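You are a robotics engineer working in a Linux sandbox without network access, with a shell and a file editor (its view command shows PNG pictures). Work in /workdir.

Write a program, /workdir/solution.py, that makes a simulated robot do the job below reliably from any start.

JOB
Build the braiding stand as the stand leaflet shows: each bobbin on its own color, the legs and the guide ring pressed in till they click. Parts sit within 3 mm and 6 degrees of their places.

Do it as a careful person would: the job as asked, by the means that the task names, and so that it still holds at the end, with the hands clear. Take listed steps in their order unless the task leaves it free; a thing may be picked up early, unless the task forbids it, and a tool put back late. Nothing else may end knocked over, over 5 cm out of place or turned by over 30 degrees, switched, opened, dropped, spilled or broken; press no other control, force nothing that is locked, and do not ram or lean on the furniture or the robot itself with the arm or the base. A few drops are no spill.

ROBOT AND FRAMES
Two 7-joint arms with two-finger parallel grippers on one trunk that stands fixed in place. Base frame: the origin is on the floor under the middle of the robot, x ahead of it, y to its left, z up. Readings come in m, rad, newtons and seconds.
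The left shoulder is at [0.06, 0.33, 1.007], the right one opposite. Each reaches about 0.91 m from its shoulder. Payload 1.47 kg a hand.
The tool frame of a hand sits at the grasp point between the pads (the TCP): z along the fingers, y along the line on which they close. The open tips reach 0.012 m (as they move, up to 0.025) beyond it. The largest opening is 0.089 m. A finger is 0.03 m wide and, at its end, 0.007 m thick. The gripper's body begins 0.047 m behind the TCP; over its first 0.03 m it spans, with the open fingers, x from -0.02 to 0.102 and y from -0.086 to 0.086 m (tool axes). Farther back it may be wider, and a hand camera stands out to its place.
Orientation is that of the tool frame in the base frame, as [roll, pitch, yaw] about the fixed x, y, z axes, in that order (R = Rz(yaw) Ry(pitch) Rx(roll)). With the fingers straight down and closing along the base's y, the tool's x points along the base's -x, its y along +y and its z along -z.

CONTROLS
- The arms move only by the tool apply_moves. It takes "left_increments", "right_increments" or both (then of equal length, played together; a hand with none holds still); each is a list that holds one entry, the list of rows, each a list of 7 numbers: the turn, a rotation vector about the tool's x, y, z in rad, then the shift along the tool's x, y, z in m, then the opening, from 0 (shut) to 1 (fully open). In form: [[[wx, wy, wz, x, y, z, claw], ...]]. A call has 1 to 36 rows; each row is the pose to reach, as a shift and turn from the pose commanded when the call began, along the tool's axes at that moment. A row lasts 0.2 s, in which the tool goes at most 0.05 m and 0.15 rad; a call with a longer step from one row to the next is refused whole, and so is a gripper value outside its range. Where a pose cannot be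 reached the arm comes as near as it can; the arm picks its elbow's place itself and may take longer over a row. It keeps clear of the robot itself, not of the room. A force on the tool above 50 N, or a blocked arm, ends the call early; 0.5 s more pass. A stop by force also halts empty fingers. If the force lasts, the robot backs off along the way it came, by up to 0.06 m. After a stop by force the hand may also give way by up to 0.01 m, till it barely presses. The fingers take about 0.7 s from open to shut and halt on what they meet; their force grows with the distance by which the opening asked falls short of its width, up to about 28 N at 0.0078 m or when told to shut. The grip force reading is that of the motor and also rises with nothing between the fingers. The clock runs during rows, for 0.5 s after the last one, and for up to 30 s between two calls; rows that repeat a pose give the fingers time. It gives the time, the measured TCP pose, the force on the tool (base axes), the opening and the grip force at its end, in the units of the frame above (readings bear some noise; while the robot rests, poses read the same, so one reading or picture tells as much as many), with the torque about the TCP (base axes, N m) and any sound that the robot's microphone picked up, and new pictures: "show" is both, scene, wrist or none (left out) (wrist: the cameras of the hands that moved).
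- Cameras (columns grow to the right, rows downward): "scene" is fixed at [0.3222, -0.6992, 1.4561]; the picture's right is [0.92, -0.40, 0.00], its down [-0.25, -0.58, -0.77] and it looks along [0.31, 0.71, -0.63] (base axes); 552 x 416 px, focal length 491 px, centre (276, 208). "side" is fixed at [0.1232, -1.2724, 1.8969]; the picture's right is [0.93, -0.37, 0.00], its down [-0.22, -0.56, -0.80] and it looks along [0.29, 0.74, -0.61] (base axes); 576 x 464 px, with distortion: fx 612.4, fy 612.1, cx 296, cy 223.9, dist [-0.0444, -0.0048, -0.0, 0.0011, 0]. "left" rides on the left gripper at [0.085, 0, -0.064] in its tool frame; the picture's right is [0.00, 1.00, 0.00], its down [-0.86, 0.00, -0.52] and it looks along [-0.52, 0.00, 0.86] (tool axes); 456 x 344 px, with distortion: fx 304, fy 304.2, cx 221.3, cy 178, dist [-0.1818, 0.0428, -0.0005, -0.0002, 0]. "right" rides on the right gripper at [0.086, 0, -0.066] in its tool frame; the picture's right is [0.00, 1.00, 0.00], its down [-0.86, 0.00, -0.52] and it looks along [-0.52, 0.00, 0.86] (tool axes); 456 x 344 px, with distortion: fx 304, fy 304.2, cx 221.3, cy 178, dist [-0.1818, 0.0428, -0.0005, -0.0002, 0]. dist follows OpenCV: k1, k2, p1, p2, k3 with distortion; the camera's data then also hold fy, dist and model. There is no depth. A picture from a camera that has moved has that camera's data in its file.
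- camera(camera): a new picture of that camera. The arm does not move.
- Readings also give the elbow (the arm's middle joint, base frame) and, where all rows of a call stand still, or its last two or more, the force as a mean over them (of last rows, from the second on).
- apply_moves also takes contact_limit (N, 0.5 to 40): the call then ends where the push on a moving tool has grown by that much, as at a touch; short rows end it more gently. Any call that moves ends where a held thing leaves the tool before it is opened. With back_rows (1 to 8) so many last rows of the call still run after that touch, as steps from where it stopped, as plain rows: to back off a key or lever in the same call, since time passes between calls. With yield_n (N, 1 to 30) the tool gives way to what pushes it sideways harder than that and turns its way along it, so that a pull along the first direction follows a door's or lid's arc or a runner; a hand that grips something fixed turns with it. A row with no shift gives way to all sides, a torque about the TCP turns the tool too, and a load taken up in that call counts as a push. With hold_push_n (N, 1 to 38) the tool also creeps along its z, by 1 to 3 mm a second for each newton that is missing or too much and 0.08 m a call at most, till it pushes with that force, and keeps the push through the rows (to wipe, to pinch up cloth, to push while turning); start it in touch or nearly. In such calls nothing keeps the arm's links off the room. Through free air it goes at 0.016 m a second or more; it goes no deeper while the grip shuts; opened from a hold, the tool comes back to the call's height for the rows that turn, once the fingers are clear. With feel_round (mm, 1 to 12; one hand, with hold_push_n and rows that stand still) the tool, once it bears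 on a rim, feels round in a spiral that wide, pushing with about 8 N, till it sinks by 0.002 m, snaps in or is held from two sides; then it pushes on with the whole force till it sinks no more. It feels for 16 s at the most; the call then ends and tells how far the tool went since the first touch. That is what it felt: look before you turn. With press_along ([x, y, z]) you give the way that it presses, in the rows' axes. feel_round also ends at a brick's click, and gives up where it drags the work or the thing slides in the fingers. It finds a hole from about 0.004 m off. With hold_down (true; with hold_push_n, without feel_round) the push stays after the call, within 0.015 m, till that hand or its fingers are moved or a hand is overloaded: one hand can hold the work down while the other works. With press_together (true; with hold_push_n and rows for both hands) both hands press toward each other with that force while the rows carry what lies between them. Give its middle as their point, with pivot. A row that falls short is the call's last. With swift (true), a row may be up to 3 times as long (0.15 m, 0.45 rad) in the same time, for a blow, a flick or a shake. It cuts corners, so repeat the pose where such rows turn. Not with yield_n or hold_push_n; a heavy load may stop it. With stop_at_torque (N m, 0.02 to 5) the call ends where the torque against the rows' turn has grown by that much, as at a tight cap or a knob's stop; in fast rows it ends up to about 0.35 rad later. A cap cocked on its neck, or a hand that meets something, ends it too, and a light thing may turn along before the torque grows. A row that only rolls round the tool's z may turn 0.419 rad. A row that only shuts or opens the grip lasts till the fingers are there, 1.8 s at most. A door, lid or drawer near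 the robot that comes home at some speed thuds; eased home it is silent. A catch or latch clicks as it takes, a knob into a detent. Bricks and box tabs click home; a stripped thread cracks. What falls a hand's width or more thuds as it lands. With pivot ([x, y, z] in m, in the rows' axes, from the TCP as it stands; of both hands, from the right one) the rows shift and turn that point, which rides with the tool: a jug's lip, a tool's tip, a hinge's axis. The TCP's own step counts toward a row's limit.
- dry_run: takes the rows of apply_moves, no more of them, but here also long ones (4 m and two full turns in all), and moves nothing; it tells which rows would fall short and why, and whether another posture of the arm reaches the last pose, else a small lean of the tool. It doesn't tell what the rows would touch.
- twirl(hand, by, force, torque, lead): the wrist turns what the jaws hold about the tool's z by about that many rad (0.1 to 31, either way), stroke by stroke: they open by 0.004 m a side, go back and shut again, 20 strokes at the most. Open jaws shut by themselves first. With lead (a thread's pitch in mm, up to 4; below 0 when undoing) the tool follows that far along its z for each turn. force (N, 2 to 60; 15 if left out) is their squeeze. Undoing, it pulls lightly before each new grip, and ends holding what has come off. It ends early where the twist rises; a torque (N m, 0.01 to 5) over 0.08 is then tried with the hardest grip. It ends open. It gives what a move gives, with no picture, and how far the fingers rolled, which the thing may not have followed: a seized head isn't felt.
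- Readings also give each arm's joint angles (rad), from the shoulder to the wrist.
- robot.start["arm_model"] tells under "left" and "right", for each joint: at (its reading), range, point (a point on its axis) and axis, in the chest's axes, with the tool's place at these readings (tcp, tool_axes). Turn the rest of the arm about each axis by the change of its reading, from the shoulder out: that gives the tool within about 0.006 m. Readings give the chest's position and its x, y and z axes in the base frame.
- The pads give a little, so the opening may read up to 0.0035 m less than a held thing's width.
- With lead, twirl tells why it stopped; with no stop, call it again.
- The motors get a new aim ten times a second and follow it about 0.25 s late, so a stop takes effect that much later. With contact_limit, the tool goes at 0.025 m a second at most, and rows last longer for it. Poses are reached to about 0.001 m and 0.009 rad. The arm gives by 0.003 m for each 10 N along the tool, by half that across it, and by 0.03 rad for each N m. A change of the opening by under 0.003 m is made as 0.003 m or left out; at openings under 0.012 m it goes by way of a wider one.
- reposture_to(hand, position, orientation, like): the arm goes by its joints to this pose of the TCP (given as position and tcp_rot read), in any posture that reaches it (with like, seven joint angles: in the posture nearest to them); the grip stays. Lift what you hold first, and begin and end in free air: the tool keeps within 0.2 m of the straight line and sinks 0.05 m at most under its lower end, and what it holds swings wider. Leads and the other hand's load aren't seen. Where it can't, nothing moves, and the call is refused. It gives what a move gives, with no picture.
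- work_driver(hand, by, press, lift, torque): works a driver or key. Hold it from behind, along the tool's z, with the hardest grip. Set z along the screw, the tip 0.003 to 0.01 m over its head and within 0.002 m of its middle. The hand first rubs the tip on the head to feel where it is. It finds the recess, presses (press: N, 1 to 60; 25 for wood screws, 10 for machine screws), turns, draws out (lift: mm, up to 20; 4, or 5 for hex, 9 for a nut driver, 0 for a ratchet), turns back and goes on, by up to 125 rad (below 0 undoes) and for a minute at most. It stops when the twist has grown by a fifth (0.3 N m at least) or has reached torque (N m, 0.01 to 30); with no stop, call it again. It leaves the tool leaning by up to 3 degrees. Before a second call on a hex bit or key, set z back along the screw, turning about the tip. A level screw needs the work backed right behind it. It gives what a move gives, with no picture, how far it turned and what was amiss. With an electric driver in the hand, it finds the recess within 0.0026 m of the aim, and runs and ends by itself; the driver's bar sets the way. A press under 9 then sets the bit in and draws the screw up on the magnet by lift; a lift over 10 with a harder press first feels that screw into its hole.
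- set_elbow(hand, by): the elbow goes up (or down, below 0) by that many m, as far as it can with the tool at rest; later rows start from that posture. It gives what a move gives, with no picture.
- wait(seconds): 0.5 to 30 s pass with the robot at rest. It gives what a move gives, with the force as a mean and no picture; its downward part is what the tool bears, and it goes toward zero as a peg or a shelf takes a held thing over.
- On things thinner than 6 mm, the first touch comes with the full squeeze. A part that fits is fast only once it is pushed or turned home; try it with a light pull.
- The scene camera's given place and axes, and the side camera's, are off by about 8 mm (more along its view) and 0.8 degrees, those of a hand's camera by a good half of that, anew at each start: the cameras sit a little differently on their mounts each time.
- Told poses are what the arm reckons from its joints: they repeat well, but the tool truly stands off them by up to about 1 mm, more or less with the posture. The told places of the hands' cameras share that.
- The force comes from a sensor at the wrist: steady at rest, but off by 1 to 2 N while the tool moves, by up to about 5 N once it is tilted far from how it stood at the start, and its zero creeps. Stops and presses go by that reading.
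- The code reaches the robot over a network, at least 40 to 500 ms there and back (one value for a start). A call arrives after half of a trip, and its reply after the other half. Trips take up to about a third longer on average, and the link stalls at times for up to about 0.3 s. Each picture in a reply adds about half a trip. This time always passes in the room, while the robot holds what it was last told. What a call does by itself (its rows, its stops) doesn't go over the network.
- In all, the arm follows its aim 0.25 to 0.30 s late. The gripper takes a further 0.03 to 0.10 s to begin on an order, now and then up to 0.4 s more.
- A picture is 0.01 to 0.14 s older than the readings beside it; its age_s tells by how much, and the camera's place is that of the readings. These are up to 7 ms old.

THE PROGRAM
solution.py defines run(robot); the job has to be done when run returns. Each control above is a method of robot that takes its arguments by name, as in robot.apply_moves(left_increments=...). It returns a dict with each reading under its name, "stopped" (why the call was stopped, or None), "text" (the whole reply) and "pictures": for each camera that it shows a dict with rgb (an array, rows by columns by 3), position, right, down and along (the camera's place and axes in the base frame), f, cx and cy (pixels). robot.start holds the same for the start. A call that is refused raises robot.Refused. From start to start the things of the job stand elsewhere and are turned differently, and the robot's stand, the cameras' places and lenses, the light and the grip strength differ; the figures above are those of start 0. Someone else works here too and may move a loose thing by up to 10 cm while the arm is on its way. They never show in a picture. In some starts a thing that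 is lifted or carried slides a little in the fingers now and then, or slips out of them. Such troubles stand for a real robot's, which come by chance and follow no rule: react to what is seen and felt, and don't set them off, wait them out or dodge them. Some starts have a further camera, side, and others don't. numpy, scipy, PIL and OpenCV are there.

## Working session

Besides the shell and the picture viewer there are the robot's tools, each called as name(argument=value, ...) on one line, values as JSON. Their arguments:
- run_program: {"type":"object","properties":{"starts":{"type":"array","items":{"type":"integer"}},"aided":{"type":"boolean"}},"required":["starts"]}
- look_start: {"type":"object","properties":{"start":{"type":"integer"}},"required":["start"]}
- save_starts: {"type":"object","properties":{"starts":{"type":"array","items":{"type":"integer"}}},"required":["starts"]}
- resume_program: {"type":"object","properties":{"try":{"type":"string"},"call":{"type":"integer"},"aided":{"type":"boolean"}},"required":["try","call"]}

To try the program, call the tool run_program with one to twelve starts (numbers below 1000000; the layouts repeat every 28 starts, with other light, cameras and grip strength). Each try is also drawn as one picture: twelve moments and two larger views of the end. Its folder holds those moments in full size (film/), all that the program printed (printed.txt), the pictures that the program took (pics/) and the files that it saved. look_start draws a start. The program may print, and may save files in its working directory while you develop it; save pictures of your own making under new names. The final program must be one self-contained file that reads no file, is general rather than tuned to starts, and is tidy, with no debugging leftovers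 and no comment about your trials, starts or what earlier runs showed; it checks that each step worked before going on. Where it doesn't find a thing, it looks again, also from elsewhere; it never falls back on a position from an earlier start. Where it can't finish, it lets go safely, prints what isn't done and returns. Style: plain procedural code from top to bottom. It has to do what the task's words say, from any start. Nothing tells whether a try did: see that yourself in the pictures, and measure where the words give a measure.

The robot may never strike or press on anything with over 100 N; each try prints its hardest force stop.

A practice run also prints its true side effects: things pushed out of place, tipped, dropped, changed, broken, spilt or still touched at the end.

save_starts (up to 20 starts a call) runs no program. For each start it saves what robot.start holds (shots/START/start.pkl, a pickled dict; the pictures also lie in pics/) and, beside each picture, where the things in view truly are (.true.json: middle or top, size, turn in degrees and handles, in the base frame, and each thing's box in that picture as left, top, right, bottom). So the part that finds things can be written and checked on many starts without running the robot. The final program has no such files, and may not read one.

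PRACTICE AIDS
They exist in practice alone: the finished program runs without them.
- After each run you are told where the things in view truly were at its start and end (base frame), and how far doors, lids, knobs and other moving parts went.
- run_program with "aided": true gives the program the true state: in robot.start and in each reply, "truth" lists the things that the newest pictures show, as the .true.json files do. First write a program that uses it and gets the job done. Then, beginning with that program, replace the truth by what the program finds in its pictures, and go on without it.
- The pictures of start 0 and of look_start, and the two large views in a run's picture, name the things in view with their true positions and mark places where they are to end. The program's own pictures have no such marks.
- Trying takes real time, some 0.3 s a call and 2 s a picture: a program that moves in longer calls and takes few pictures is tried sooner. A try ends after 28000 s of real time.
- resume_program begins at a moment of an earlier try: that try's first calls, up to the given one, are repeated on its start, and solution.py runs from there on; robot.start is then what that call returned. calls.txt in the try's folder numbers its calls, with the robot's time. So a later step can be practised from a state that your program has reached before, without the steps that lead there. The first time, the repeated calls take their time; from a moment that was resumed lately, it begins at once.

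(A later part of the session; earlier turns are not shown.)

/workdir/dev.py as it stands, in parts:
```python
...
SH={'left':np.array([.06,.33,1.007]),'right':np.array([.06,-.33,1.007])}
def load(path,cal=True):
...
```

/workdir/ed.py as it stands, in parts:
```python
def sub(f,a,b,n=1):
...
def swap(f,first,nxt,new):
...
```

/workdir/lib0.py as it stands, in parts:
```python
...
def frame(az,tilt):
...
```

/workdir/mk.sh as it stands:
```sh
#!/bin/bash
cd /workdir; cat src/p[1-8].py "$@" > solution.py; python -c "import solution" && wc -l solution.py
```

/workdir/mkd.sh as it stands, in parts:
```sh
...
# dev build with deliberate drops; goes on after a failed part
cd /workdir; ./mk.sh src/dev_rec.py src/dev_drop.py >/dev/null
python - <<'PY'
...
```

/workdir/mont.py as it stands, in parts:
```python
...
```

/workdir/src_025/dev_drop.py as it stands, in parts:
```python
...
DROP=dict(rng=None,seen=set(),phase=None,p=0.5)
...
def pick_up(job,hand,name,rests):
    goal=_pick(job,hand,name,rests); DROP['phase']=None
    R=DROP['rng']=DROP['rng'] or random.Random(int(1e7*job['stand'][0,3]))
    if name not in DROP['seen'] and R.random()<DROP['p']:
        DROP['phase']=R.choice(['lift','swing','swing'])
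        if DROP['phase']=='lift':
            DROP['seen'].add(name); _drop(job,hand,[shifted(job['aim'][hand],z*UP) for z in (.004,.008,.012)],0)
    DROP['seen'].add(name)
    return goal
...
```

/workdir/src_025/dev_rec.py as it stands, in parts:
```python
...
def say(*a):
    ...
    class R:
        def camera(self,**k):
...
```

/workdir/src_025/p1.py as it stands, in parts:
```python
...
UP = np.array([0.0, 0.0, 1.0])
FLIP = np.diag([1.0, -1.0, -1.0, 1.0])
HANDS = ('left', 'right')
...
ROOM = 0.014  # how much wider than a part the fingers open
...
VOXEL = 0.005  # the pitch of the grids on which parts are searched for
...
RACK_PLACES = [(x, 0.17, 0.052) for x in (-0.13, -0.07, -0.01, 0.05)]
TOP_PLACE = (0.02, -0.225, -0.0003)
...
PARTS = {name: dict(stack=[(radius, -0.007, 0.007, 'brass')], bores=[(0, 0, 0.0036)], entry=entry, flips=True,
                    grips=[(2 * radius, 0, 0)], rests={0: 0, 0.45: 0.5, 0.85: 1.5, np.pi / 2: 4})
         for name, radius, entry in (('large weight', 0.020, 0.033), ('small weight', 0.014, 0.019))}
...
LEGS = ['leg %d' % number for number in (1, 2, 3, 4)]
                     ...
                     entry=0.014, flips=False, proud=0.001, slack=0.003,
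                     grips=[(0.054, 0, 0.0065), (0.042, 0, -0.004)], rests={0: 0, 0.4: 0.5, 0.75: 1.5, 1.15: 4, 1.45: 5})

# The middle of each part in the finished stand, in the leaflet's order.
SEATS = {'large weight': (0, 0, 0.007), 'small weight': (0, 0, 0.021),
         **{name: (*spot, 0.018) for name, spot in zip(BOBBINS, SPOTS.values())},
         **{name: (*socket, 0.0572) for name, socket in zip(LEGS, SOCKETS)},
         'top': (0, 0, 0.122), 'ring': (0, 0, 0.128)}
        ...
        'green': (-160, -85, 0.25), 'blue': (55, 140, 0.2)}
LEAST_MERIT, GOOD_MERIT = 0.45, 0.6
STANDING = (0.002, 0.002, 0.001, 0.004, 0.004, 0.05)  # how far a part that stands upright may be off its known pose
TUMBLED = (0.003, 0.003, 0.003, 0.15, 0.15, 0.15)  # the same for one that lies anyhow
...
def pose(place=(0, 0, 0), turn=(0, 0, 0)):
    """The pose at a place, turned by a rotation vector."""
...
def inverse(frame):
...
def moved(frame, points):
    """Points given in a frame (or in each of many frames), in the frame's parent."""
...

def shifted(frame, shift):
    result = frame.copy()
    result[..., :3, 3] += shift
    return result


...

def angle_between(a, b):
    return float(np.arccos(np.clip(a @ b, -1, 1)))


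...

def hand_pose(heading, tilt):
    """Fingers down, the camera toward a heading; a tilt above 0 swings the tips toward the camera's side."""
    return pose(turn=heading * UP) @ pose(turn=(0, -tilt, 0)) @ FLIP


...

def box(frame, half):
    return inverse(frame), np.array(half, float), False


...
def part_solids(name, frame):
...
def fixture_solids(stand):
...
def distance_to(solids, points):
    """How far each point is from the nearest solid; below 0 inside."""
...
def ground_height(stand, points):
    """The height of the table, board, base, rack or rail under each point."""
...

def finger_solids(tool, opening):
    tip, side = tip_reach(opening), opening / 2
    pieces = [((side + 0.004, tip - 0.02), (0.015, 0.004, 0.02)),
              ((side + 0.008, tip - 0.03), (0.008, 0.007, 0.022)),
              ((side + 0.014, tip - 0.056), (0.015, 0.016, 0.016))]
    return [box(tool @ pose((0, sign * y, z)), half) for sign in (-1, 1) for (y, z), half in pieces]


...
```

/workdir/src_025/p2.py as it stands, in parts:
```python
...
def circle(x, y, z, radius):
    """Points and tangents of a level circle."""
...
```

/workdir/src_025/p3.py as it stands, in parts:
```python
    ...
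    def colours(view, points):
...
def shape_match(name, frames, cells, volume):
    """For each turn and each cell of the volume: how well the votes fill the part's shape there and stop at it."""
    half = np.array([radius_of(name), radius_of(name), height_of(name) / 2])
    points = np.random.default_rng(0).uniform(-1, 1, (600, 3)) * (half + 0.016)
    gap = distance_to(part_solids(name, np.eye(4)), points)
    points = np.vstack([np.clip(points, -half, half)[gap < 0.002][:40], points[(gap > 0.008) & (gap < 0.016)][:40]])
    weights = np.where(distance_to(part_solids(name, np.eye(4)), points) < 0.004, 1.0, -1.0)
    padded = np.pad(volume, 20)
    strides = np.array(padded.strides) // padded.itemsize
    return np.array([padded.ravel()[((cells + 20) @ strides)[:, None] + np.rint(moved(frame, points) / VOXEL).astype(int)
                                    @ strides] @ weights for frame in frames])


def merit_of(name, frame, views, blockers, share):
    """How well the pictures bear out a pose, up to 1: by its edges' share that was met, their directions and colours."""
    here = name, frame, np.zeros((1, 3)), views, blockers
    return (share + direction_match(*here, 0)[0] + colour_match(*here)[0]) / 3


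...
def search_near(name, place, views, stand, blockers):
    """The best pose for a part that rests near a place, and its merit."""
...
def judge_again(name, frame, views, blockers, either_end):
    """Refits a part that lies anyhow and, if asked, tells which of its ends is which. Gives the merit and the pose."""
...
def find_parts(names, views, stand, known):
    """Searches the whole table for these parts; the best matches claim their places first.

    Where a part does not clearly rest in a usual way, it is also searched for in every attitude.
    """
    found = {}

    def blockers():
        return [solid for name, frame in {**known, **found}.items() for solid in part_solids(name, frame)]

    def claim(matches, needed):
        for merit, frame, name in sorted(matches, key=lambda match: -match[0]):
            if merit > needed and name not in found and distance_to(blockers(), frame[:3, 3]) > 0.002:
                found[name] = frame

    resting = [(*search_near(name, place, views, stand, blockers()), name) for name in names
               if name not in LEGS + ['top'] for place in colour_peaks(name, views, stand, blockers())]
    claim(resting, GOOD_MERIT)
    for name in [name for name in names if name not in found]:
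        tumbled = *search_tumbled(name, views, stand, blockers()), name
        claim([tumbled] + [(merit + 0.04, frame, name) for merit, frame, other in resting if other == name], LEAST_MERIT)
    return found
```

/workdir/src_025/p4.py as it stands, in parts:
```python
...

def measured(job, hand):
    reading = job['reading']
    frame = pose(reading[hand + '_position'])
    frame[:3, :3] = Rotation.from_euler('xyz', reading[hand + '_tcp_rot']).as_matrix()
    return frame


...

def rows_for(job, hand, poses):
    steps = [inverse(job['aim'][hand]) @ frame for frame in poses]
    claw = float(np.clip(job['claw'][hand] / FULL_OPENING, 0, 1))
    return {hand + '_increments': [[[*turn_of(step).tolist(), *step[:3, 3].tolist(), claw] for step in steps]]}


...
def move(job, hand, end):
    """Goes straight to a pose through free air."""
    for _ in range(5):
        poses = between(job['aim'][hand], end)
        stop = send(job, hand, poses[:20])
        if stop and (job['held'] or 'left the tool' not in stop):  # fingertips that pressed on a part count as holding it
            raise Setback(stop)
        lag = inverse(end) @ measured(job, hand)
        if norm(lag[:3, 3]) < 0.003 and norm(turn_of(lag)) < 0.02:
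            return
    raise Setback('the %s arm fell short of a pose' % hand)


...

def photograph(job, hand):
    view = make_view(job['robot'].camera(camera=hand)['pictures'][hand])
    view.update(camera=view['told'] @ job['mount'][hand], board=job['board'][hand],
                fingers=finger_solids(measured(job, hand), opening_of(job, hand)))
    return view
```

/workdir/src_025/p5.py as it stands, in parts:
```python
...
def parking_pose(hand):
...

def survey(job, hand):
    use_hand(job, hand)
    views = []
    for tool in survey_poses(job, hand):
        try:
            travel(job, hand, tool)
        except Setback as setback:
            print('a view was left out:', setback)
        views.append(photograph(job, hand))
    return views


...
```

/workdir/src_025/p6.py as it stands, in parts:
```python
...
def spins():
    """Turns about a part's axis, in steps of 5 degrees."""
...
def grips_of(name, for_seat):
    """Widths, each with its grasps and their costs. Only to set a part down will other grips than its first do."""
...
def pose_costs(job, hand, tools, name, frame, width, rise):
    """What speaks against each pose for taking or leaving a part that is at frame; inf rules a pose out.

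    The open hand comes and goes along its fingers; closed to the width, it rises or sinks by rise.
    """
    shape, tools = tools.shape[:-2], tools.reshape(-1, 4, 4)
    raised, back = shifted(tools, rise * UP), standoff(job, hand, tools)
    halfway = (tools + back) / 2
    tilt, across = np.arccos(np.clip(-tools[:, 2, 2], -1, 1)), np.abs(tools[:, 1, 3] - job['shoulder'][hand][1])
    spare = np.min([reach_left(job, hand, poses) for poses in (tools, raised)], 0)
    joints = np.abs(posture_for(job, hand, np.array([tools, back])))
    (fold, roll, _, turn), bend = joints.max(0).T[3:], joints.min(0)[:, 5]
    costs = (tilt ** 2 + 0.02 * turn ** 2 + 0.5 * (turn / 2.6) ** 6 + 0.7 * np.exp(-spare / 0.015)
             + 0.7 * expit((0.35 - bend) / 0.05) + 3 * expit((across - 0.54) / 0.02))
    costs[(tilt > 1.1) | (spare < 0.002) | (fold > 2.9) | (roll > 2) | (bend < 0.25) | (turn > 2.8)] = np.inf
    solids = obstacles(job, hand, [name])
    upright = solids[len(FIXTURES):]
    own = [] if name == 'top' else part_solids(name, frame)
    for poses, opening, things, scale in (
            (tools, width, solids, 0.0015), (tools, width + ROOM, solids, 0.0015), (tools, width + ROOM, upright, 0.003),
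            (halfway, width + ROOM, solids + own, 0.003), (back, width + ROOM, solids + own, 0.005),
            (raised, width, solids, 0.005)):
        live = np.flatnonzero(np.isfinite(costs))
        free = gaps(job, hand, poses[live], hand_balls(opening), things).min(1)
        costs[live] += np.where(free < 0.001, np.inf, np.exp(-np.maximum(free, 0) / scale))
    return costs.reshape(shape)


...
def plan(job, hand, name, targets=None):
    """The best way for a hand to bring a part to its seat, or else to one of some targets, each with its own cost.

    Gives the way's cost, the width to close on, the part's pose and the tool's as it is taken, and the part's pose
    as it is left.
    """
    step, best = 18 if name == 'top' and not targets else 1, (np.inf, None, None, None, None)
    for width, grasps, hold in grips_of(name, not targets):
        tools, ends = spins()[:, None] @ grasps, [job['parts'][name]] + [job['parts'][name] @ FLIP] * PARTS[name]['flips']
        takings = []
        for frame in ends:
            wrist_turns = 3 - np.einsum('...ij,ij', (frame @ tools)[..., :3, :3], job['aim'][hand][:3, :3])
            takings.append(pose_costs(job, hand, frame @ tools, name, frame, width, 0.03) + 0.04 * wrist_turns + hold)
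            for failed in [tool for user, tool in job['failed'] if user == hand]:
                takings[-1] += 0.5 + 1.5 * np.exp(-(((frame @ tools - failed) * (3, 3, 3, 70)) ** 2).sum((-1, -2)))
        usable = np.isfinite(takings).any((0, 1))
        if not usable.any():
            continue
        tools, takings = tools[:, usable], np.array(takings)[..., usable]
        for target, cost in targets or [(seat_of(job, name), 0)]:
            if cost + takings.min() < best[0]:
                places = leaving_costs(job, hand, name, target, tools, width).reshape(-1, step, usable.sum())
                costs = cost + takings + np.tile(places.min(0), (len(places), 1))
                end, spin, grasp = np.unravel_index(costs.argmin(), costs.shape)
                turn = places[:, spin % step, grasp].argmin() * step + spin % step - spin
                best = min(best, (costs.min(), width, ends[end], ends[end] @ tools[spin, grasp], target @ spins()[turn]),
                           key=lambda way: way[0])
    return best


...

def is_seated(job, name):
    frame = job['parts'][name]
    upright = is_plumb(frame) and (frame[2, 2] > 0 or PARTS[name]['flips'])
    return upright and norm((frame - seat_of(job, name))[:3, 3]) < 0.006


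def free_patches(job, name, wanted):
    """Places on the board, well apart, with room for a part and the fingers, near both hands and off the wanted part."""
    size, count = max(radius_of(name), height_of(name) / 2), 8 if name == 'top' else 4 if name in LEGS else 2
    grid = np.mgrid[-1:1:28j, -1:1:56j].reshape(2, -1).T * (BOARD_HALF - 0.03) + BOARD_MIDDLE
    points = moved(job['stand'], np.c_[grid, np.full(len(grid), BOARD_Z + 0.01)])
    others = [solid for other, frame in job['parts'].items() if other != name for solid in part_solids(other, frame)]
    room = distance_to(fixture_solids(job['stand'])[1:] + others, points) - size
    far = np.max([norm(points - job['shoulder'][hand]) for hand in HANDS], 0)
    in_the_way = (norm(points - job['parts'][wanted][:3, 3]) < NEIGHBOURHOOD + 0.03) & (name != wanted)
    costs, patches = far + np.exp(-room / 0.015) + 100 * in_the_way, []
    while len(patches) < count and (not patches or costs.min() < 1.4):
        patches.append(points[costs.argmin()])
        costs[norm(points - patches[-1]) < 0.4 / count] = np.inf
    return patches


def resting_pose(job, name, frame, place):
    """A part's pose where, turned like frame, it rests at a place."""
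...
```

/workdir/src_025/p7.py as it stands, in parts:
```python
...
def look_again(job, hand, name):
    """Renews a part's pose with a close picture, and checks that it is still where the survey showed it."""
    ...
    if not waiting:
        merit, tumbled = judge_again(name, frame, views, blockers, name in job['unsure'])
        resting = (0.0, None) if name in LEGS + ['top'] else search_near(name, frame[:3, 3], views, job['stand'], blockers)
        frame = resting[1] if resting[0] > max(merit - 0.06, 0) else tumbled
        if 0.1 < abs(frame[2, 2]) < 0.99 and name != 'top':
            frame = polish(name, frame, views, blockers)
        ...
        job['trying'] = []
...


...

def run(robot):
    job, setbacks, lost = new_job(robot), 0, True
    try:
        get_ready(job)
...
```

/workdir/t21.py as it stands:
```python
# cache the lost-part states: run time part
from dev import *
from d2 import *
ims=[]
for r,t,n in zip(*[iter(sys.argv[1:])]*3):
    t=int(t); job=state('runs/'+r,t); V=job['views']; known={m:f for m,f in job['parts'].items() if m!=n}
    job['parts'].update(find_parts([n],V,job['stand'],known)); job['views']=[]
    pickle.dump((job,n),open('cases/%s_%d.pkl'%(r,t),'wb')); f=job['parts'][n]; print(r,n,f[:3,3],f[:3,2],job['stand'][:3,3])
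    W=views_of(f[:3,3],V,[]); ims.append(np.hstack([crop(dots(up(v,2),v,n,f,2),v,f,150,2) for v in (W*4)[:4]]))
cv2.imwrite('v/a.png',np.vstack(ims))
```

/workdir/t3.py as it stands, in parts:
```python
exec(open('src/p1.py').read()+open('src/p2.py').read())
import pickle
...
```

```bash
cd /workdir && cat > e1.py <<'PY'
from ed import *
swap('src/p1.py',"def angle_between","def hand_pose","")
sub('src/p1.py',"""grips=[(0.054, 0, 0.0065), (0.042, 0, -0.004)], rests=""","""grips=[(0.054, 0, 0.0065), (0.042, 0, -0.004)],
                     rests=""")
sub('src/p1.py','''def shifted(frame, shift):
''','''def shifted(frame, shift):
    """A pose (or each of many) moved along the base's axes."""
''')
sub('src/p1.py','''def finger_solids(tool, opening):
''','''def finger_solids(tool, opening):
    """Boxes that cover the fingers where a hand's camera sees them."""
''')
sub('src/p1.py','''def box(frame, half):
''','''def box(frame, half):
    """A solid: the way into its own frame, its half sizes there, and whether it is round about z."""
''')
sub('src/p1.py','''LEAST_MERIT, GOOD_MERIT = 0.45, 0.6
''','''LEAST_MERIT, GOOD_MERIT = 0.45, 0.6  # how well the pictures must bear out a pose to accept it, and to look no further
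''')
swap('src/p3.py',"    return np.array([padded.ravel()","def merit_of","""    starts = ((cells + 20) @ strides)[:, None]
    offsets = np.rint(moved(frames, points) / VOXEL).astype(int) @ strides
    return np.array([padded.ravel()[starts + offset] @ weights for offset in offsets])


""")
sub('src/p3.py',"by its edges' share that was met, their directions and colours.","by the edges met, their directions and the colours.")
sub('src/p3.py',"""        claim([tumbled] + [(merit + 0.04, frame, name) for merit, frame, other in resting if other == name], LEAST_MERIT)
""","""        usual = [(merit + 0.04, frame, name) for merit, frame, other in resting if other == name]
        claim([tumbled] + usual, LEAST_MERIT)
""")
sub('src/p4.py',"""        if stop and (job['held'] or 'left the tool' not in stop):  # fingertips that pressed on a part count as holding it
""","""        if stop and (job['held'] or 'left the tool' not in stop):  # a part that was only pressed on may leave
""")
sub('src/p4.py','''def measured(job, hand):
''','''def measured(job, hand):
    """The tool's pose by the last reading."""
''')
sub('src/p4.py','''def rows_for(job, hand, poses):
''','''def rows_for(job, hand, poses):
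    """The argument of apply_moves that takes a hand through these poses."""
''')
sub('src/p4.py','''def photograph(job, hand):
''','''def photograph(job, hand):
    """A new view from a hand's camera."""
''')
sub('src/p5.py','''def survey(job, hand):
''','''def survey(job, hand):
    """Takes one hand's views of the table."""
''')
sub('src/p6.py',"""            (tools, width, solids, 0.0015), (tools, width + ROOM, solids, 0.0015), (tools, width + ROOM, upright, 0.003),
            (halfway, width + ROOM, solids + own, 0.003), (back, width + ROOM, solids + own, 0.005),
            (raised, width, solids, 0.005)):
""","""            (tools, width, solids, 0.0015), (tools, width + ROOM, solids, 0.0015),
            (tools, width + ROOM, upright, 0.003), (halfway, width + ROOM, solids + own, 0.003),
            (back, width + ROOM, solids + own, 0.005), (raised, width, solids, 0.005)):
""")
sub('src/p6.py',"""    for width, grasps, hold in grips_of(name, not targets):
        tools, ends = spins()[:, None] @ grasps, [job['parts'][name]] + [job['parts'][name] @ FLIP] * PARTS[name]['flips']
        takings = []
""","""    ends = [job['parts'][name]] + [job['parts'][name] @ FLIP] * PARTS[name]['flips']
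    for width, grasps, hold in grips_of(name, not targets):
        tools, takings = spins()[:, None] @ grasps, []
""")
sub('src/p6.py',"""                best = min(best, (costs.min(), width, ends[end], ends[end] @ tools[spin, grasp], target @ spins()[turn]),
                           key=lambda way: way[0])
""","""                if costs.min() < best[0]:
                    best = costs.min(), width, ends[end], ends[end] @ tools[spin, grasp], target @ spins()[turn]
""")
sub('src/p6.py',"Places on the board, well apart, with room for a part and the fingers, near both hands and off the wanted part.","Places on the board with room for a part and the fingers: well apart, near both hands, off the wanted part.")
sub('src/p6.py','''def is_seated(job, name):
''','''def is_seated(job, name):
    """Whether a part was last seen in its seat, the right way up."""
''')
sub('src/p7.py',"""        merit, tumbled = judge_again(name, frame, views, blockers, name in job['unsure'])
        resting = (0.0, None) if name in LEGS + ['top'] else search_near(name, frame[:3, 3], views, job['stand'], blockers)
""","""        merit, tumbled = judge_again(name, frame, views, blockers, name in job['unsure'])
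        is_small = name not in LEGS + ['top']
        resting = search_near(name, frame[:3, 3], views, job['stand'], blockers) if is_small else (0.0, None)
""")
sub('src/p7.py','''def run(robot):
''','''def run(robot):
    """Takes the leaflet's steps in order. After a setback it frees the hand, looks the table over and tries again."""
''')
PY
python e1.py && awk 'length>120{print FILENAME":"FNR": "$0}' src/p[1-7].py; ./mk.sh; sed -n '/^def new_job/,/^    for hand/p' src/p5.py; grep -n "^$" -c solution.py; awk 'NF==0{b++; next} {if(b>2) print FILENAME": "FNR" blanks "b; b=0}' solution.py
```

```text
1614 solution.py
def new_job(robot):
    """The state of the work: what the robot was last told, what it knows of the table, and what is done."""
    job = {'robot': robot, 'reading': robot.start, 'hand': 'left', 'held': None, 'way out': None, 'clicked': False,
           'searches': 0, 'parts': {}, 'unsure': set(), 'views': [], 'done': [], 'doubts': [], 'trying': [],
           'failed': [], 'aim': {}, 'claw': {}, 'mount': {}, 'board': {}, 'shoulder': {}, 'signs': {}}
    for hand in HANDS:
297
```

```bash
cd /workdir && cat > e1.py <<'PY'
from ed import *
swap('src/p5.py',"    job = {'robot': robot","    for hand in HANDS:\n        model","""    job = {'robot': robot, 'reading': robot.start,
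           'hand': 'left',  # the hand at work; the other one is parked
           'held': None,  # the part in that hand, and its pose in the tool's frame
           'way out': None,  # where that hand draws back to after a setback
           'clicked': False,  # whether a click was heard since the last grasp
           'parts': {}, 'views': [],  # each part's pose, and the pictures of the last survey
           'unsure': set(),  # the parts whose ends are told apart by sight alone
           'searches': 0,  # how many surveys in a row missed the wanted part
           'trying': [], 'failed': [],  # the grasp under way, and those that failed in this step
           'done': [], 'doubts': [],  # the parts that are built in, and what could not be confirmed
           'aim': {}, 'claw': {}, 'mount': {}, 'board': {}, 'shoulder': {}, 'signs': {}}  # by hand
""")
sub('src/dev_drop.py',"    if name not in DROP['seen'] and R.random()<DROP['p']:","    if name not in DROP['seen'] and R.random()<(0.6 if name=='leg 1' else 0 if name in LEGS else 0.7 if name in('top','ring') else DROP['p']):")
open('src/dev_drop.py','a').write("""
_stock=take_stock
def take_stock(job):
    _stock(job)
    if 'leg 1' in job['unsure'] and 'leg 1' in job['parts'] and 'flipped' not in DROP:
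        DROP['flipped']=1; job['parts']['leg 1']=job['parts']['leg 1']@FLIP; job['unsure'].discard('leg 1'); say('FLIPPED')
""")
PY
python e1.py; ./mkd.sh
```

```text
1748 solution.py
```

run_program(starts=[401,404,409,414,419,423], aided=true)

```text
start 401: the program ran to its end; ended at 2476 s after 1429 calls; force stops 0; side effects: none; picture: runs/027_start401/film.png
truly, at the start (base frame, m): large counterweight middle [0.471, -0.035, 0.752], turned -94.0 degrees; small counterweight middle [0.601, -0.374, 0.747], turned -34.0 degrees; wound bobbin middle [0.672, 0.285, 0.766], turned 133.0 degrees; wound bobbin middle [0.579, 0.179, 0.766], turned 51.0 degrees; wound bobbin middle [0.61, 0.308, 0.761], turned -161.0 degrees; wound bobbin middle [0.692, 0.094, 0.766], turned 46.0 degrees; round stand top middle [0.71, -0.26, 0.77], turned -90.0 degrees; stand leg middle [0.56, 0.135, 0.823], turned -90.0 degrees; stand leg middle [0.62, 0.135, 0.823], turned -90.0 degrees; stand leg middle [0.68, 0.135, 0.823], turned -90.0 degrees; stand leg middle [0.74, 0.135, 0.823], turned -90.0 degrees; guide ring middle [0.523, -0.236, 0.758], turned -70.0 degrees; stand parts board middle [0.65, -0.035, 0.753], turned -90.0 degrees; stand base middle [0.69, -0.035, 0.776], turned -90.0 degrees
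truly, at the end (base frame, m): large counterweight middle [0.69, -0.035, 0.778], turned 42.0 degrees; small counterweight middle [0.691, -0.035, 0.792], turned 81.0 degrees; wound bobbin middle [0.689, -0.101, 0.789], turned -166.0 degrees; wound bobbin middle [0.756, -0.035, 0.789], turned 2.0 degrees; wound bobbin middle [0.625, -0.035, 0.789], turned 91.0 degrees; wound bobbin middle [0.69, 0.031, 0.789], turned -28.0 degrees; round stand top middle [0.69, -0.035, 0.893], turned 0.0 degrees; stand leg middle [0.726, -0.071, 0.828], turned 122.0 degrees; stand leg middle [0.726, 0.001, 0.828], turned -128.0 degrees; stand leg middle [0.654, -0.071, 0.828], turned -105.0 degrees; stand leg middle [0.654, 0.001, 0.828], turned -105.0 degrees; guide ring middle [0.69, -0.035, 0.899], turned -66.0 degrees
green bobbin: stopped (left hand): the held thing left the tool; the commanded pose 
blue bobbin: stopped (left hand): the held thing left the tool; the commanded pose 
leg 1: it stands upside down
ring: the fingers stand at 51.9 mm
ring: the fingers stand at 51.9 mm
ring: the fingers stand at 46.8 mm

start 404: the program ran to its end; ended at 1628 s after 964 calls; force stops 0; side effects: none; picture: runs/027_start404/film.png
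truly, at the start (base frame, m): large counterweight middle [0.475, -0.258, 0.752], turned -101.0 degrees; small counterweight middle [0.63, -0.393, 0.755], turned 112.0 degrees; wound bobbin middle [0.758, 0.187, 0.766], turned -96.0 degrees; wound bobbin middle [0.56, 0.036, 0.766], turned 74.0 degrees; wound bobbin middle [0.639, 0.042, 0.766], turned -83.0 degrees; wound bobbin middle [0.68, 0.193, 0.766], turned 7.0 degrees; round stand top middle [0.71, -0.31, 0.77], turned -90.0 degrees; stand leg middle [0.56, 0.085, 0.823], turned -90.0 degrees; stand leg middle [0.62, 0.085, 0.823], turned -90.0 degrees; stand leg middle [0.68, 0.085, 0.823], turned -90.0 degrees; stand leg middle [0.74, 0.085, 0.823], turned -90.0 degrees; guide ring middle [0.493, -0.438, 0.75], turned 93.0 degrees; stand parts board middle [0.65, -0.085, 0.753], turned -90.0 degrees; stand base middle [0.69, -0.085, 0.776], turned -90.0 degrees
truly, at the end (base frame, m): large counterweight middle [0.69, -0.085, 0.778], turned 152.0 degrees; small counterweight middle [0.689, -0.085, 0.792], turned 124.0 degrees; wound bobbin middle [0.689, -0.152, 0.789], turned -96.0 degrees; wound bobbin middle [0.756, -0.085, 0.789], turned -53.0 degrees; wound bobbin middle [0.623, -0.086, 0.789], turned -39.0 degrees; wound bobbin middle [0.69, -0.02, 0.789], turned 28.0 degrees; round stand top middle [0.688, -0.085, 0.893], turned -90.0 degrees; stand leg middle [0.725, -0.121, 0.828], turned -96.0 degrees; stand leg middle [0.725, -0.049, 0.828], turned -95.0 degrees; stand leg middle [0.653, -0.121, 0.828], turned -75.0 degrees; stand leg middle [0.653, -0.049, 0.828], turned -101.0 degrees; guide ring middle [0.688, -0.085, 0.899], turned -164.0 degrees
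leg 1: it stands upside down

start 409: the program ran to its end; ended at 2247 s after 1105 calls; force stops 0; side effects: none; picture: runs/027_start409/film.png
truly, at the start (base frame, m): large counterweight middle [0.522, -0.014, 0.755], turned -12.0 degrees; small counterweight middle [0.562, -0.191, 0.755], turned 28.0 degrees; wound bobbin middle [0.523, 0.062, 0.766], turned 41.0 degrees; wound bobbin middle [0.502, 0.259, 0.766], turned -34.0 degrees; wound bobbin middle [0.753, 0.356, 0.761], turned -148.0 degrees; wound bobbin middle [0.718, 0.24, 0.766], turned -80.0 degrees; round stand top middle [0.71, -0.21, 0.77], turned -90.0 degrees; stand leg middle [0.56, 0.185, 0.823], turned -90.0 degrees; stand leg middle [0.62, 0.185, 0.823], turned -90.0 degrees; stand leg middle [0.68, 0.185, 0.823], turned -90.0 degrees; stand leg middle [0.74, 0.185, 0.823], turned -90.0 degrees; guide ring middle [0.478, -0.284, 0.757], turned 30.0 degrees; stand parts board middle [0.65, 0.015, 0.753], turned -90.0 degrees; stand base middle [0.69, 0.015, 0.776], turned -90.0 degrees
truly, at the end (base frame, m): large counterweight middle [0.69, 0.015, 0.778], turned -41.0 degrees; small counterweight middle [0.69, 0.016, 0.792], turned 103.0 degrees; wound bobbin middle [0.689, -0.05, 0.789], turned -139.0 degrees; wound bobbin middle [0.756, 0.015, 0.789], turned 9.0 degrees; wound bobbin middle [0.624, 0.015, 0.789], turned -95.0 degrees; wound bobbin middle [0.69, 0.08, 0.789], turned -102.0 degrees; round stand top middle [0.689, 0.016, 0.893], turned -90.0 degrees; stand leg middle [0.726, -0.021, 0.828], turned -150.0 degrees; stand leg middle [0.725, 0.051, 0.828], turned -96.0 degrees; stand leg middle [0.654, -0.021, 0.828], turned -105.0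 degrees; stand leg middle [0.653, 0.051, 0.828], turned -121.0 degrees; guide ring middle [0.689, 0.016, 0.899], turned 142.0 degrees
red bobbin: it is no longer where it was seen
leg 4: it is no longer where it was seen

start 414: the program ran to its end; ended at 1623 s after 933 calls; force stops 0; side effects: stand bobbin orange is still touched; picture: runs/027_start414/film.png
truly, at the start (base frame, m): large counterweight middle [0.485, -0.063, 0.755], turned 96.0 degrees; small counterweight middle [0.607, -0.33, 0.747], turned -37.0 degrees; wound bobbin middle [0.583, 0.432, 0.755], turned 3.0 degrees; wound bobbin middle [0.474, 0.307, 0.766], turned -106.0 degrees; wound bobbin middle [0.788, 0.196, 0.761], turned -101.0 degrees; wound bobbin middle [0.522, 0.405, 0.758], turned 10.0 degrees; round stand top middle [0.66, -0.16, 0.77], turned -90.0 degrees; stand leg middle [0.51, 0.235, 0.823], turned -90.0 degrees; stand leg middle [0.57, 0.235, 0.823], turned -90.0 degrees; stand leg middle [0.63, 0.235, 0.823], turned -90.0 degrees; stand leg middle [0.69, 0.235, 0.823], turned -90.0 degrees; guide ring middle [0.454, -0.15, 0.758], turned 171.0 degrees; stand parts board middle [0.6, 0.065, 0.753], turned -90.0 degrees; stand base middle [0.64, 0.065, 0.776], turned -90.0 degrees
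truly, at the end (base frame, m): large counterweight middle [0.641, 0.065, 0.778], turned 80.0 degrees; small counterweight middle [0.64, 0.065, 0.792], turned 2.0 degrees; wound bobbin middle [0.64, -0.002, 0.789], turned -33.0 degrees; wound bobbin middle [0.046, 0.121, 0.155], turned 57.0 degrees; wound bobbin middle [0.575, 0.064, 0.789], turned -104.0 degrees; wound bobbin middle [0.641, 0.131, 0.789], turned -15.0 degrees; round stand top middle [0.64, 0.065, 0.893], turned 0.0 degrees; stand leg middle [0.676, 0.029, 0.828], turned -126.0 degrees; stand leg middle [0.676, 0.101, 0.828], turned -101.0 degrees; stand leg middle [0.604, 0.029, 0.828], turned -105.0 degrees; stand leg middle [0.604, 0.101, 0.828], turned -95.0 degrees; guide ring middle [0.64, 0.065, 0.899], turned 170.0 degrees
large weight: it is no longer where it was seen
red bobbin: it was not found
red bobbin: it was not found
not done: red bobbin

start 419: the program ran to its end; ended at 1246 s after 712 calls; force stops 0; side effects: none; picture: runs/027_start419/film.png
truly, at the start (base frame, m): large counterweight middle [0.468, -0.012, 0.755], turned 54.0 degrees; small counterweight middle [0.514, -0.306, 0.755], turned 14.0 degrees; wound bobbin middle [0.678, 0.288, 0.766], turned -115.0 degrees; wound bobbin middle [0.724, 0.233, 0.766], turned -96.0 degrees; wound bobbin middle [0.456, 0.177, 0.766], turned 109.0 degrees; wound bobbin middle [0.476, 0.122, 0.766], turned -33.0 degrees; round stand top middle [0.66, -0.21, 0.77], turned -90.0 degrees; stand leg middle [0.51, 0.185, 0.823], turned -90.0 degrees; stand leg middle [0.57, 0.185, 0.823], turned -90.0 degrees; stand leg middle [0.63, 0.185, 0.823], turned -90.0 degrees; stand leg middle [0.69, 0.185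, 0.823], turned -90.0 degrees; guide ring middle [0.436, -0.188, 0.758], turned 12.0 degrees; stand parts board middle [0.6, 0.015, 0.753], turned -90.0 degrees; stand base middle [0.64, 0.015, 0.776], turned -90.0 degrees
truly, at the end (base frame, m): large counterweight middle [0.64, 0.016, 0.778], turned 32.0 degrees; small counterweight middle [0.64, 0.015, 0.792], turned 44.0 degrees; wound bobbin middle [0.64, -0.05, 0.789], turned -92.0 degrees; wound bobbin middle [0.705, 0.015, 0.789], turned -47.0 degrees; wound bobbin middle [0.573, 0.016, 0.789], turned 15.0 degrees; wound bobbin middle [0.639, 0.081, 0.789], turned -56.0 degrees; round stand top middle [0.64, 0.015, 0.893], turned -90.0 degrees; stand leg middle [0.676, -0.021, 0.828], turned -113.0 degrees; stand leg middle [0.675, 0.051, 0.828], turned -96.0 degrees; stand leg middle [0.604, -0.021, 0.828], turned -111.0 degrees; stand leg middle [0.603, 0.051, 0.828], turned -95.0 degrees; guide ring middle [0.64, 0.015, 0.899], turned 43.0 degrees
large weight: stopped (left hand): the held thing left the tool; the commanded pose 
blue bobbin: the fingers stand at 0.0 mm

start 423: the program ran to its end; ended at 2436 s after 1327 calls; force stops 0; side effects: stand bobbin orange was dropped, not set down; stand bobbin yellow was dropped, not set down; stand bobbin green was dropped, not set down; stand top was dropped, not set down; picture: runs/027_start423/film.png
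truly, at the start (base frame, m): large counterweight middle [0.576, -0.036, 0.755], turned -94.0 degrees; small counterweight middle [0.652, -0.208, 0.755], turned -174.0 degrees; wound bobbin middle [0.635, 0.304, 0.766], turned 71.0 degrees; wound bobbin middle [0.693, 0.425, 0.755], turned -7.0 degrees; wound bobbin middle [0.563, 0.381, 0.766], turned -32.0 degrees; wound bobbin middle [0.723, 0.294, 0.766], turned -40.0 degrees; round stand top middle [0.76, -0.16, 0.77], turned -90.0 degrees; stand leg middle [0.61, 0.235, 0.823], turned -90.0 degrees; stand leg middle [0.67, 0.235, 0.823], turned -90.0 degrees; stand leg middle [0.73, 0.235, 0.823], turned -90.0 degrees; stand leg middle [0.79, 0.235, 0.823], turned -90.0 degrees; guide ring middle [0.526, -0.278, 0.754], turned 8.0 degrees; stand parts board middle [0.7, 0.065, 0.753], turned -90.0 degrees
truly, at the end (base frame, m): large counterweight middle [0.739, 0.065, 0.778], turned -96.0 degrees; small counterweight middle [0.74, 0.065, 0.792], turned -105.0 degrees; wound bobbin middle [0.74, -0.001, 0.789], turned 133.0 degrees; wound bobbin middle [0.806, 0.065, 0.789], turned 40.0 degrees; wound bobbin middle [0.675, 0.065, 0.789], turned 37.0 degrees; wound bobbin middle [0.785, 0.198, 0.763], turned 90.0 degrees; round stand top middle [0.739, 0.066, 0.893], turned 90.0 degrees; stand leg middle [0.776, 0.029, 0.828], turned -146.0 degrees; stand leg middle [0.776, 0.101, 0.828], turned -71.0 degrees; stand leg middle [0.704, 0.029, 0.828], turned 57.0 degrees; stand leg middle [0.704, 0.101, 0.828], turned -73.0 degrees; guide ring middle [0.739, 0.066, 0.899], turned -22.0 degrees
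green bobbin: no grasp was found
green bobbin: no grasp was found
green bobbin: no grasp was found
green bobbin: no grasp was found
green bobbin: no grasp was found
not done: green bobbin
```

```bash
cd /workdir; ./mk.sh; python t20.py runs/027_start401 runs/027_start423 runs/027_start409 runs/027_start414| grep -v '^$' | cut -c1-420; grep -E "STOCK" runs/027_start423/log.txt | cut -c1-8 | tr '\n' ' '; grep -E "STOCK" runs/027_start401/log.txt | cut -c1-8 | tail -7 | tr '\n' ' '
```

```text
1622 solution.py
== 027_start401
red bobbin: L (1.31 30>30) DROP@203 z0.99 [0.752,0.235,0.761]/89 L (4.04 31>60) 
green bobbin: L (1.24 20>20) !SLIP@364 [0.714,0.026,0.785]/90 R (1.95 40>50) 
yellow bobbin: L (0.43 8>10) DROP@530 z0.81 [0.61,0.267,0.763]/89 L (2.00 38>50) 
blue bobbin: L (0.71 20>20) DROP@689 z0.81 [0.674,0.284,0.764]/0 L (0.71 20>20) !SLIP@806 [0.711,0.18,0.765]/0 L (1.18 30>30) 
leg 1: R (0.54 10>10) DROP@972 z0.97 [0.725,-0.035,0.794]/107 L (1.57 23>50) !it stands upside down@1119 [0.726,-0.073,0.827]/180 L-relay (7.41 40>51 ['w16 to 90']) [0.515,0.259,0.755]/90 L (2.59 32>60) 
top: R (0.59 0>0) DROP@1581 z0.95 [0.723,-0.152,0.789]/30 R (1.02 26>4) 
ring: R (2.18 10>10) DROP@1744 z0.99 [0.629,-0.211,0.761]/180 R-relay (11.83 39>57 ['w42 to 83']) !the fingers stand at 5@1860 [0.63,-0.211,0.761]/180 R-relay (12.52 41>57 ['w42 to 83']) !the fingers stand at 5@1978 [0.63,-0.211,0.761]/180 R-relay (13.04 41>57 ['w42 to 83']) !the fingers stand at 4@2097 [0.63,-0.213,0.761]/180 L-relay (13.26 39>57 ['w42 to 83']) [0.521,-0.018,0.774]/90 R-relay (7.33 21>57 ['w54 to 23
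== 027_start423
red bobbin: L (3.10 29>60) DROP@238 z0.96 [0.819,0.019,0.785]/90 L (2.77 40>50) 
green bobbin: L (0.80 20>20) DROP@415 z0.98 [0.785,0.199,0.761]/91 L-relay (6.15 50>40 ['w16 to 90']) [0.785,0.198,0.761]/91 L-relay (6.29 50>40 ['w16 to 90']) [0.785,0.199,0.761]/91 !no grasp was found@790 [0.786,0.198,0.763]/90 !no grasp was found@886 [0.785,0.199,0.761]/91 !no grasp was found@983 [0.786,0.197,0.763]/91 !no grasp was found@1084 [0.785,0.199,0.76]/91 !no grasp was found@1185 [0.786,0.197,0.763]/90 
yellow bobbin: L (0.40 0>0) DROP@1338 z0.97 [0.638,0.273,0.772]/68 L-relay (5.06 23>61 ['w30 to 29']) [0.557,-0.036,0.765]/0 L (0.39 0>0) 
blue bobbin: L (1.03 20>20) DROP@1657 z0.81 [0.635,0.303,0.765]/0 L (1.03 20>20) 
leg 4: L (2.19 30>60) miss 
top: R-relay (4.57 0>0 ['w54 to 0']) DROP@2070 z0.96 [0.616,0.031,0.786]/28 L (1.18 21>8) 
ring: R (3.49 20>30) DROP@2243 z0.81 [0.533,-0.286,0.75]/0 R (3.45 30>30)
== 027_start409
large weight: L (1.45 10>10) DROP@139 z0.81 [0.523,-0.014,0.753]/0 L (1.45 10>10) 
red bobbin: L !it is no longer where @356 [0.593,0.293,0.766]/0 L (0.73 20>20) DROP@501 z0.81 [0.591,0.293,0.765]/0 L (0.73 20>20) 
green bobbin: L (0.72 20>20) DROP@690 z0.97 [0.583,0.307,0.763]/91 L (1.95 40>50) 
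yellow bobbin: L (0.45 12>10) DROP@874 z0.81 [0.82,0.463,0.754]/90 L (2.74 32>60) 
blue bobbin: R (0.41 10>10) DROP@1068 z0.90 [0.574,0.028,0.762]/91 R (2.21 41>50) 
leg 1: L (0.64 20>20) DROP@1251 z0.91 [0.56,0.185,0.822]/0 L (0.64 20>20) 
leg 4: L !it is no longer where @1512 [0.757,0.167,0.824]/158 L-relay (5.42 28>40 ['w16 to 90']) [0.514,0.308,0.757]/90 L (1.84 50>40) 
top: R (0.75 0>0) DROP@1894 z0.95 [0.71,-0.155,0.767]/11 R (1.37 13>4) 
ring: R (2.95 1>20) DROP@2082 z1.00 [0.627,-0.149,0.758]/0 R (2.34 10>10)
== 027_start414
large weight: L !it is no longer where @108 [0.521,-0.119,0.752]/0 L (1.15 0>0) 
small weight: R (1.71 0>0) DROP@272 z0.88 [0.663,-0.216,0.783]/3 R (1.65 12>10) 
red bobbin: L (0.64 10>10) DROP@449 z0.99 gone !it was not found@510 gone !it was not found@643 gone 
green bobbin: L (0.41 0>0) DROP@796 z0.81 [0.523,0.409,0.753]/0 L (0.43 0>0) 
yellow bobbin: L-relay (5.04 20>52 ['w30 to 29']) [0.457,0.004,0.763]/0 L (0.34 0>0) 
ring: L (2.08 0>0) DROP@1455 z0.97 [0.513,-0.102,0.757]/0 L (1.94 0>0)
  77.0 S  309.4 S  480.1 S  634.7 S  790.4 S  886.4 S  983.4 S 1084.0 S 1185.3 S 1281.6 S 1406.3 S 1558.7 S 1723.5 S 2139.6 S 2315.5 S 1642.1 S 1810.7 S 1925.4 S 2044.1 S 2164.7 S 2273.1 S 2403.2 S 
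```

```bash
cd /workdir && rm -f v/a.png && python t21.py 027_start423 790.4 'green bobbin' 027_start401 1810.7 ring && cat > t12.py <<'PY'
from dev import *
job,n=pickle.load(open('cases/027_start423_790.pkl','rb')) if os.path.exists('cases/027_start423_790.pkl') else None
print({k:(inverse(job['stand'])@f)[:3,3].round(3).tolist() for k,f in job['parts'].items()})
PY
ls cases | tail -4
```

```text
024_start311_1802.pkl
024_start314_1402.pkl
024_start316_1564.pkl
route.pklTraceback (most recent call last):
  File "/workdir/t21.py", line 6, in <module>
    t=int(t); job=state('runs/'+r,t); V=job['views']; known={m:f for m,f in job['parts'].items() if m!=n}
ValueError: invalid literal for int() with base 10: '790.4'
```

```bash
cd /workdir && rm -f v/a.png && python t21.py 027_start423 791 'green bobbin' 027_start401 1811 ring && python t12.py 2>/dev/null; python - <<'PY'
from dev import *
job,n=pickle.load(open('cases/027_start423_791.pkl','rb'))
print({k:(inverse(job['stand'])@f)[:3,3].round(3).tolist() for k,f in job['parts'].items()})
PY
```

```text
027_start423 green bobbin [0.785 0.199 0.761] [-1.    -0.004 -0.009] [0.74  0.065 0.771]
027_start401 ring [ 0.63  -0.211  0.761] [ 0.003  0.001 -1.   ] [ 0.692 -0.035  0.772]
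477 61
offset pct [2.  2.2 2.8 5.5]
021_start249/ large weight l [-1.9, 0.5] F [2, 0] base [0.4, -0.0] r
021_start249/ red bobbin l [-2.1, 0.8] F [1, 1] base [-1.4, -0.2] l
021_start250/ ring r [1.3, 1.9] F [1, 0] base [-0.3, 0.0] r
023_start280/ small weight r [-1.4, -1.7] F [2, 0] base [-0.1, -0.1] l
023_start282/ large weight r [-2.1, 0.1] F [2, 0] base [0.2, -0.1] r
023_start284/ large weight r [-2.2, -0.2] F [2, 1] base [-0.0, -0.6] r
023_start286/ small weight r [-2.4, 0.4] F [1, 1] base [0.3, -0.3] l
023_start286/ red bobbin l [-2.2, 0.5] F [2, 0] base [0.2, 0.5] l
023_start286/ green bobbin l [-2.0, -0.3] F [1, 4] base [-0.9, -0.1] l
023_start286/ yellow bobbin l [-2.0, 0.4] F [1, 0] base [-0.3, 0.0] l
023_start286/ blue bobbin l [-0.3, 2.0] F [2, 0] base [-0.1, -0.3] l
023_start302/ blue bobbin l [-0.8, 0.2] F [] base [-0.6, -1.8] l
023_start307/ blue bobbin l [1.4, -1.5] F [3, 0] base [0.1, 0.3] l
025_start1009 red bobbin l [-1.9, -0.6] F [2, 0] base [0.1, -0.2] l
025_start1010 small weight r [-2.6, -3.0] F [1, 15] base [-2.1, -2.8] l
025_start1010 green bobbin l [0.2, -0.3] F [] base [-1.4, -2.2] r
025_start1011 yellow bobbin l [-2.2, 0.4] F [2, 1] base [0.9, -0.2] l
025_start1012 yellow bobbin l [-1.0, 1.7] F [1, 0] base [-0.8, 0.0] r
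025_start1013 small weight r [1.8, -1.1] F [2, 0] base [0.4, 0.1] l
025_start1013 yellow bobbin l [0.1, -0.0] F [] base [1.5, 1.2] l
025_start1014 large weight l [-1.4, 1.4] F [2, 1] base [-1.2, -0.5] r
025_start1014 red bobbin l [-2.1, 0.7] F [3, 1] base [-0.5, -0.1] l
025_start1015 small weight r [-2.4, -1.4] F [2, 0] base [-0.4, 0.6] l
025_start1016 large weight r [-0.3, 2.6] F [0, 0] base [-0.7, -0.1] r
025_start1018 small weight r [-0.4, 4.0] F [1, 1] base [-0.7, -0.3] l
026_start1022 small weight r [-2.0, -1.7] F [1, 3] base [-0.7, -0.7] r
026_start1022 red bobbin r [-0.4, -0.5] F [] base [-2.1, -1.3] l
026_start1022 green bobbin l [-1.2, 0.8] F [2, 11] base [2.4, 1.5] l
026_start1022 yellow bobbin l [-1.3, 1.6] F [3, 0] base [-1.8, 1.2] l
026_start1022 leg 3 r [0.7, 0.0] F [] base [1.3, -1.4] l
026_start1023 small weight l [3.5, 4.3] F [0, 1] base [-0.1, -0.6] l
026_start1024 large weight r [-1.9, -1.0] F [1, 1] base [0.3, 0.0] r
026_start1024 yellow bobbin l [2.2, 2.5] F [2, 0] base [1.5, -0.7] l
026_start1025 large weight l [2.6, -2.2] F [1, 6] base [0.8, -0.9] r
026_start1028 small weight r [-1.8, -1.5] F [2, 1] base [-0.8, -0.8] l
026_start1030 large weight l [-3.1, 1.5] F [1, 1] base [-0.7, -0.4] r
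026_start1030 small weight r [1.0, 0.2] F [1, 2] base [-1.6, -0.5] l
026_start1031 yellow bobbin l [-1.7, 1.1] F [2, 0] base [0.1, 0.1] l
{'leg 1': [-0.13, 0.17, 0.052], 'leg 2': [-0.07, 0.17, 0.052], 'leg 3': [-0.175, -0.016, -0.016], 'top': [0.02, -0.225, -0.001], 'large weight': [0.0, 0.0, 0.007], 'small weight': [0.0, 0.0, 0.021], 'red bobbin': [0.066, 0.0, 0.018], 'yellow bobbin': [-0.177, 0.316, -0.005], 'blue bobbin': [-0.105, 0.239, -0.006], 'ring': [-0.214, -0.343, -0.017], 'green bobbin': [0.045, 0.133, -0.01], 'leg 4': [-0.174, -0.195, -0.016]}
```

```bash
cd /workdir && cat > t26.py <<'PY'
# where can a lying bobbin be picked up at all?
from dev import *
import dev
def can(job,name):
    for width,grasps,hold in dev.grips_of(name,False):
        tools=spins()[:,None]@grasps
        for frame in [job['parts'][name],job['parts'][name]@FLIP]:
            for hand in HANDS:
                if np.isfinite(dev.pose_costs(job,hand,frame@tools,name,frame,width,.03)).any(): return True
    return False
def cases(n,seed):
    rng=np.random.default_rng(seed); out=[]; name='green bobbin'
    while len(out)<n:
        stand=pose((rng.choice([.59,.64,.69,.69,.74],p=[.08,.27,.3,.3,.05]),rng.choice([-.085,-.035,.015,.065]),.7708))
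        P={m:stand@pose(p) for m,p in zip(LEGS+['top'],RACK_PLACES+[TOP_PLACE])}
        P.update({m:stand@pose(SEATS[m]) for m in list(SEATS)[:3]})
        job=dict(shoulder=SH,stand=stand,parts=P,done=list(SEATS)[:3],failed=[],held=None,aim={h:parking_pose(h) for h in HANDS})
        xy=(rng.uniform(-.24,.157),rng.uniform(-.2,.45)); f=resting_pose(job,name,pose(turn=rng.uniform(0,6.3)*UP)@pose(turn=(0,np.pi/2,0)),moved(stand,[(*xy,0)])[0])
        skin=moved(f,np.vstack([circle(0,0,z,.015)[::3,:3] for z in(-.018,0,.018)]))
        if abs(f[2,3]-.015-ground_height(stand,f[None,:3,3])[0])>.001 or np.ptp(ground_height(stand,skin))>.001 or f[2,3]>.77 and max(map(abs,xy))>.09: continue
        if distance_to(fixture_solids(stand)[9:]+[s for m,g in P.items() for s in part_solids(m,g)],skin).min()<0: continue
        P[name]=f; out.append((job,name,xy))
    return out
if __name__=='__main__':
    C=cases(400,int(sys.argv[1])); bad=[]
    for job,name,xy in C:
        if not can(job,name):
            j2={**job,'parts':{m:f for m,f in job['parts'].items() if m not in LEGS+['top']}}
            bad.append((job,name,xy,can(j2,name)))
    pickle.dump(bad,open('cases/bad%s.pkl'%sys.argv[1],'wb'))
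    print(len(bad),'of',len(C),'free without legs/top:',sum(b[3] for b in bad))
    for job,name,xy,ok in sorted(bad,key=lambda b:b[2][0]):
        f=job['parts'][name]
        if not ok: print(np.round(xy,3),f[:3,3],'heading %3.0f'%(np.degrees(np.arctan2(f[1,2],f[0,2]))%180))
PY
(timeout 550 python t26.py 1 > o1.txt 2>&1 &); timeout 550 python t26.py 2 > o2.txt 2>&1; sleep 10; head -1 o1.txt; head -45 o2.txt
```

```text
8 of 400 free without legs/top: 7
3 of 400 free without legs/top: 2
[ 0.157 -0.   ] [ 0.847 -0.035  0.755] heading  86
```

```bash
cd /workdir && cat > t27.py <<'PY'
# bobbins that have rolled up against something
from t26 import *
import collections
LINES={'rack+':(0,.1885+.0152,(-.15,.07)),'rack-':(0,.1515-.0152,(-.15,.07)),'base+y':(0,.092+.0152,(-.04,.04)),'base-y':(0,-.092-.0152,(-.04,.04)),'base+x':(1,.092+.0152,(-.04,.04)),'base-x':(1,-.092-.0152,(-.04,.04)),
 'board+y':(0,.325+.0135,(-.2,.12)),'board+x':(1,.125+.0135,(-.2,.3)),'leaflet':(1,.157,(-.15,.25)),'wall':(0,.603,(-.2,.15))}
def lcases(keys,n=24,seed=0):
    rng=np.random.default_rng(seed); name='green bobbin'
    for key in keys:
        ax,c,span=LINES[key]
        for k in range(n):
            stand=pose((rng.choice([.59,.64,.69,.74],p=[.08,.27,.6,.05]),rng.choice([-.085,-.035,.015,.065]),.7708))
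            P={m:stand@pose(SEATS[m]) for m in list(SEATS)[:3]}
            job=dict(shoulder=SH,stand=stand,parts=P,done=list(SEATS)[:3],failed=[],held=None,aim={h:parking_pose(h) for h in HANDS})
            s=rng.uniform(*span); xy=(c,s) if ax else (s,c); p=moved(stand,[(*xy,0)])[0]; p[2]=ground_height(stand,p[None])[0]+.015
            P[name]=pose(p,ax*np.pi/2*UP)@pose(turn=(0,np.pi/2,0)); yield key,job,name
if __name__=='__main__':
    R=collections.defaultdict(list)
    for key,job,name in lcases(sys.argv[1:]): R[key].append(None if can(job,name) else job['parts'][name][:2,3].round(2).tolist())
    for key,r in R.items(): b=[x for x in r if x]; print(key,len(b),'of',len(r),b[:6])
PY
(timeout 550 python t27.py rack+ rack- base+y base-y base+x > o1.txt 2>&1 &); timeout 550 python t27.py base-x board+y board+x leaflet wall > o2.txt 2>&1; sleep 10; cat o1.txt o2.txt
```

```text
rack+ 0 of 24 []
rack- 1 of 24 [[0.8, 0.1]]
base+y 0 of 24 []
base-y 0 of 24 []
base+x 24 of 24 [[0.75, -0.01], [0.8, 0.09], [0.8, 0.1], [0.7, 0.04], [0.8, 0.05], [0.8, -0.04]]
base-x 0 of 24 []
board+y 0 of 24 []
board+x 2 of 24 [[0.88, 0.05], [0.83, 0.01]]
leaflet 1 of 24 [[0.9, 0.0]]
wall 12 of 24 [[0.77, 0.67], [0.81, 0.67], [0.84, 0.62], [0.77, 0.67], [0.77, 0.62], [0.78, 0.67]]
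```

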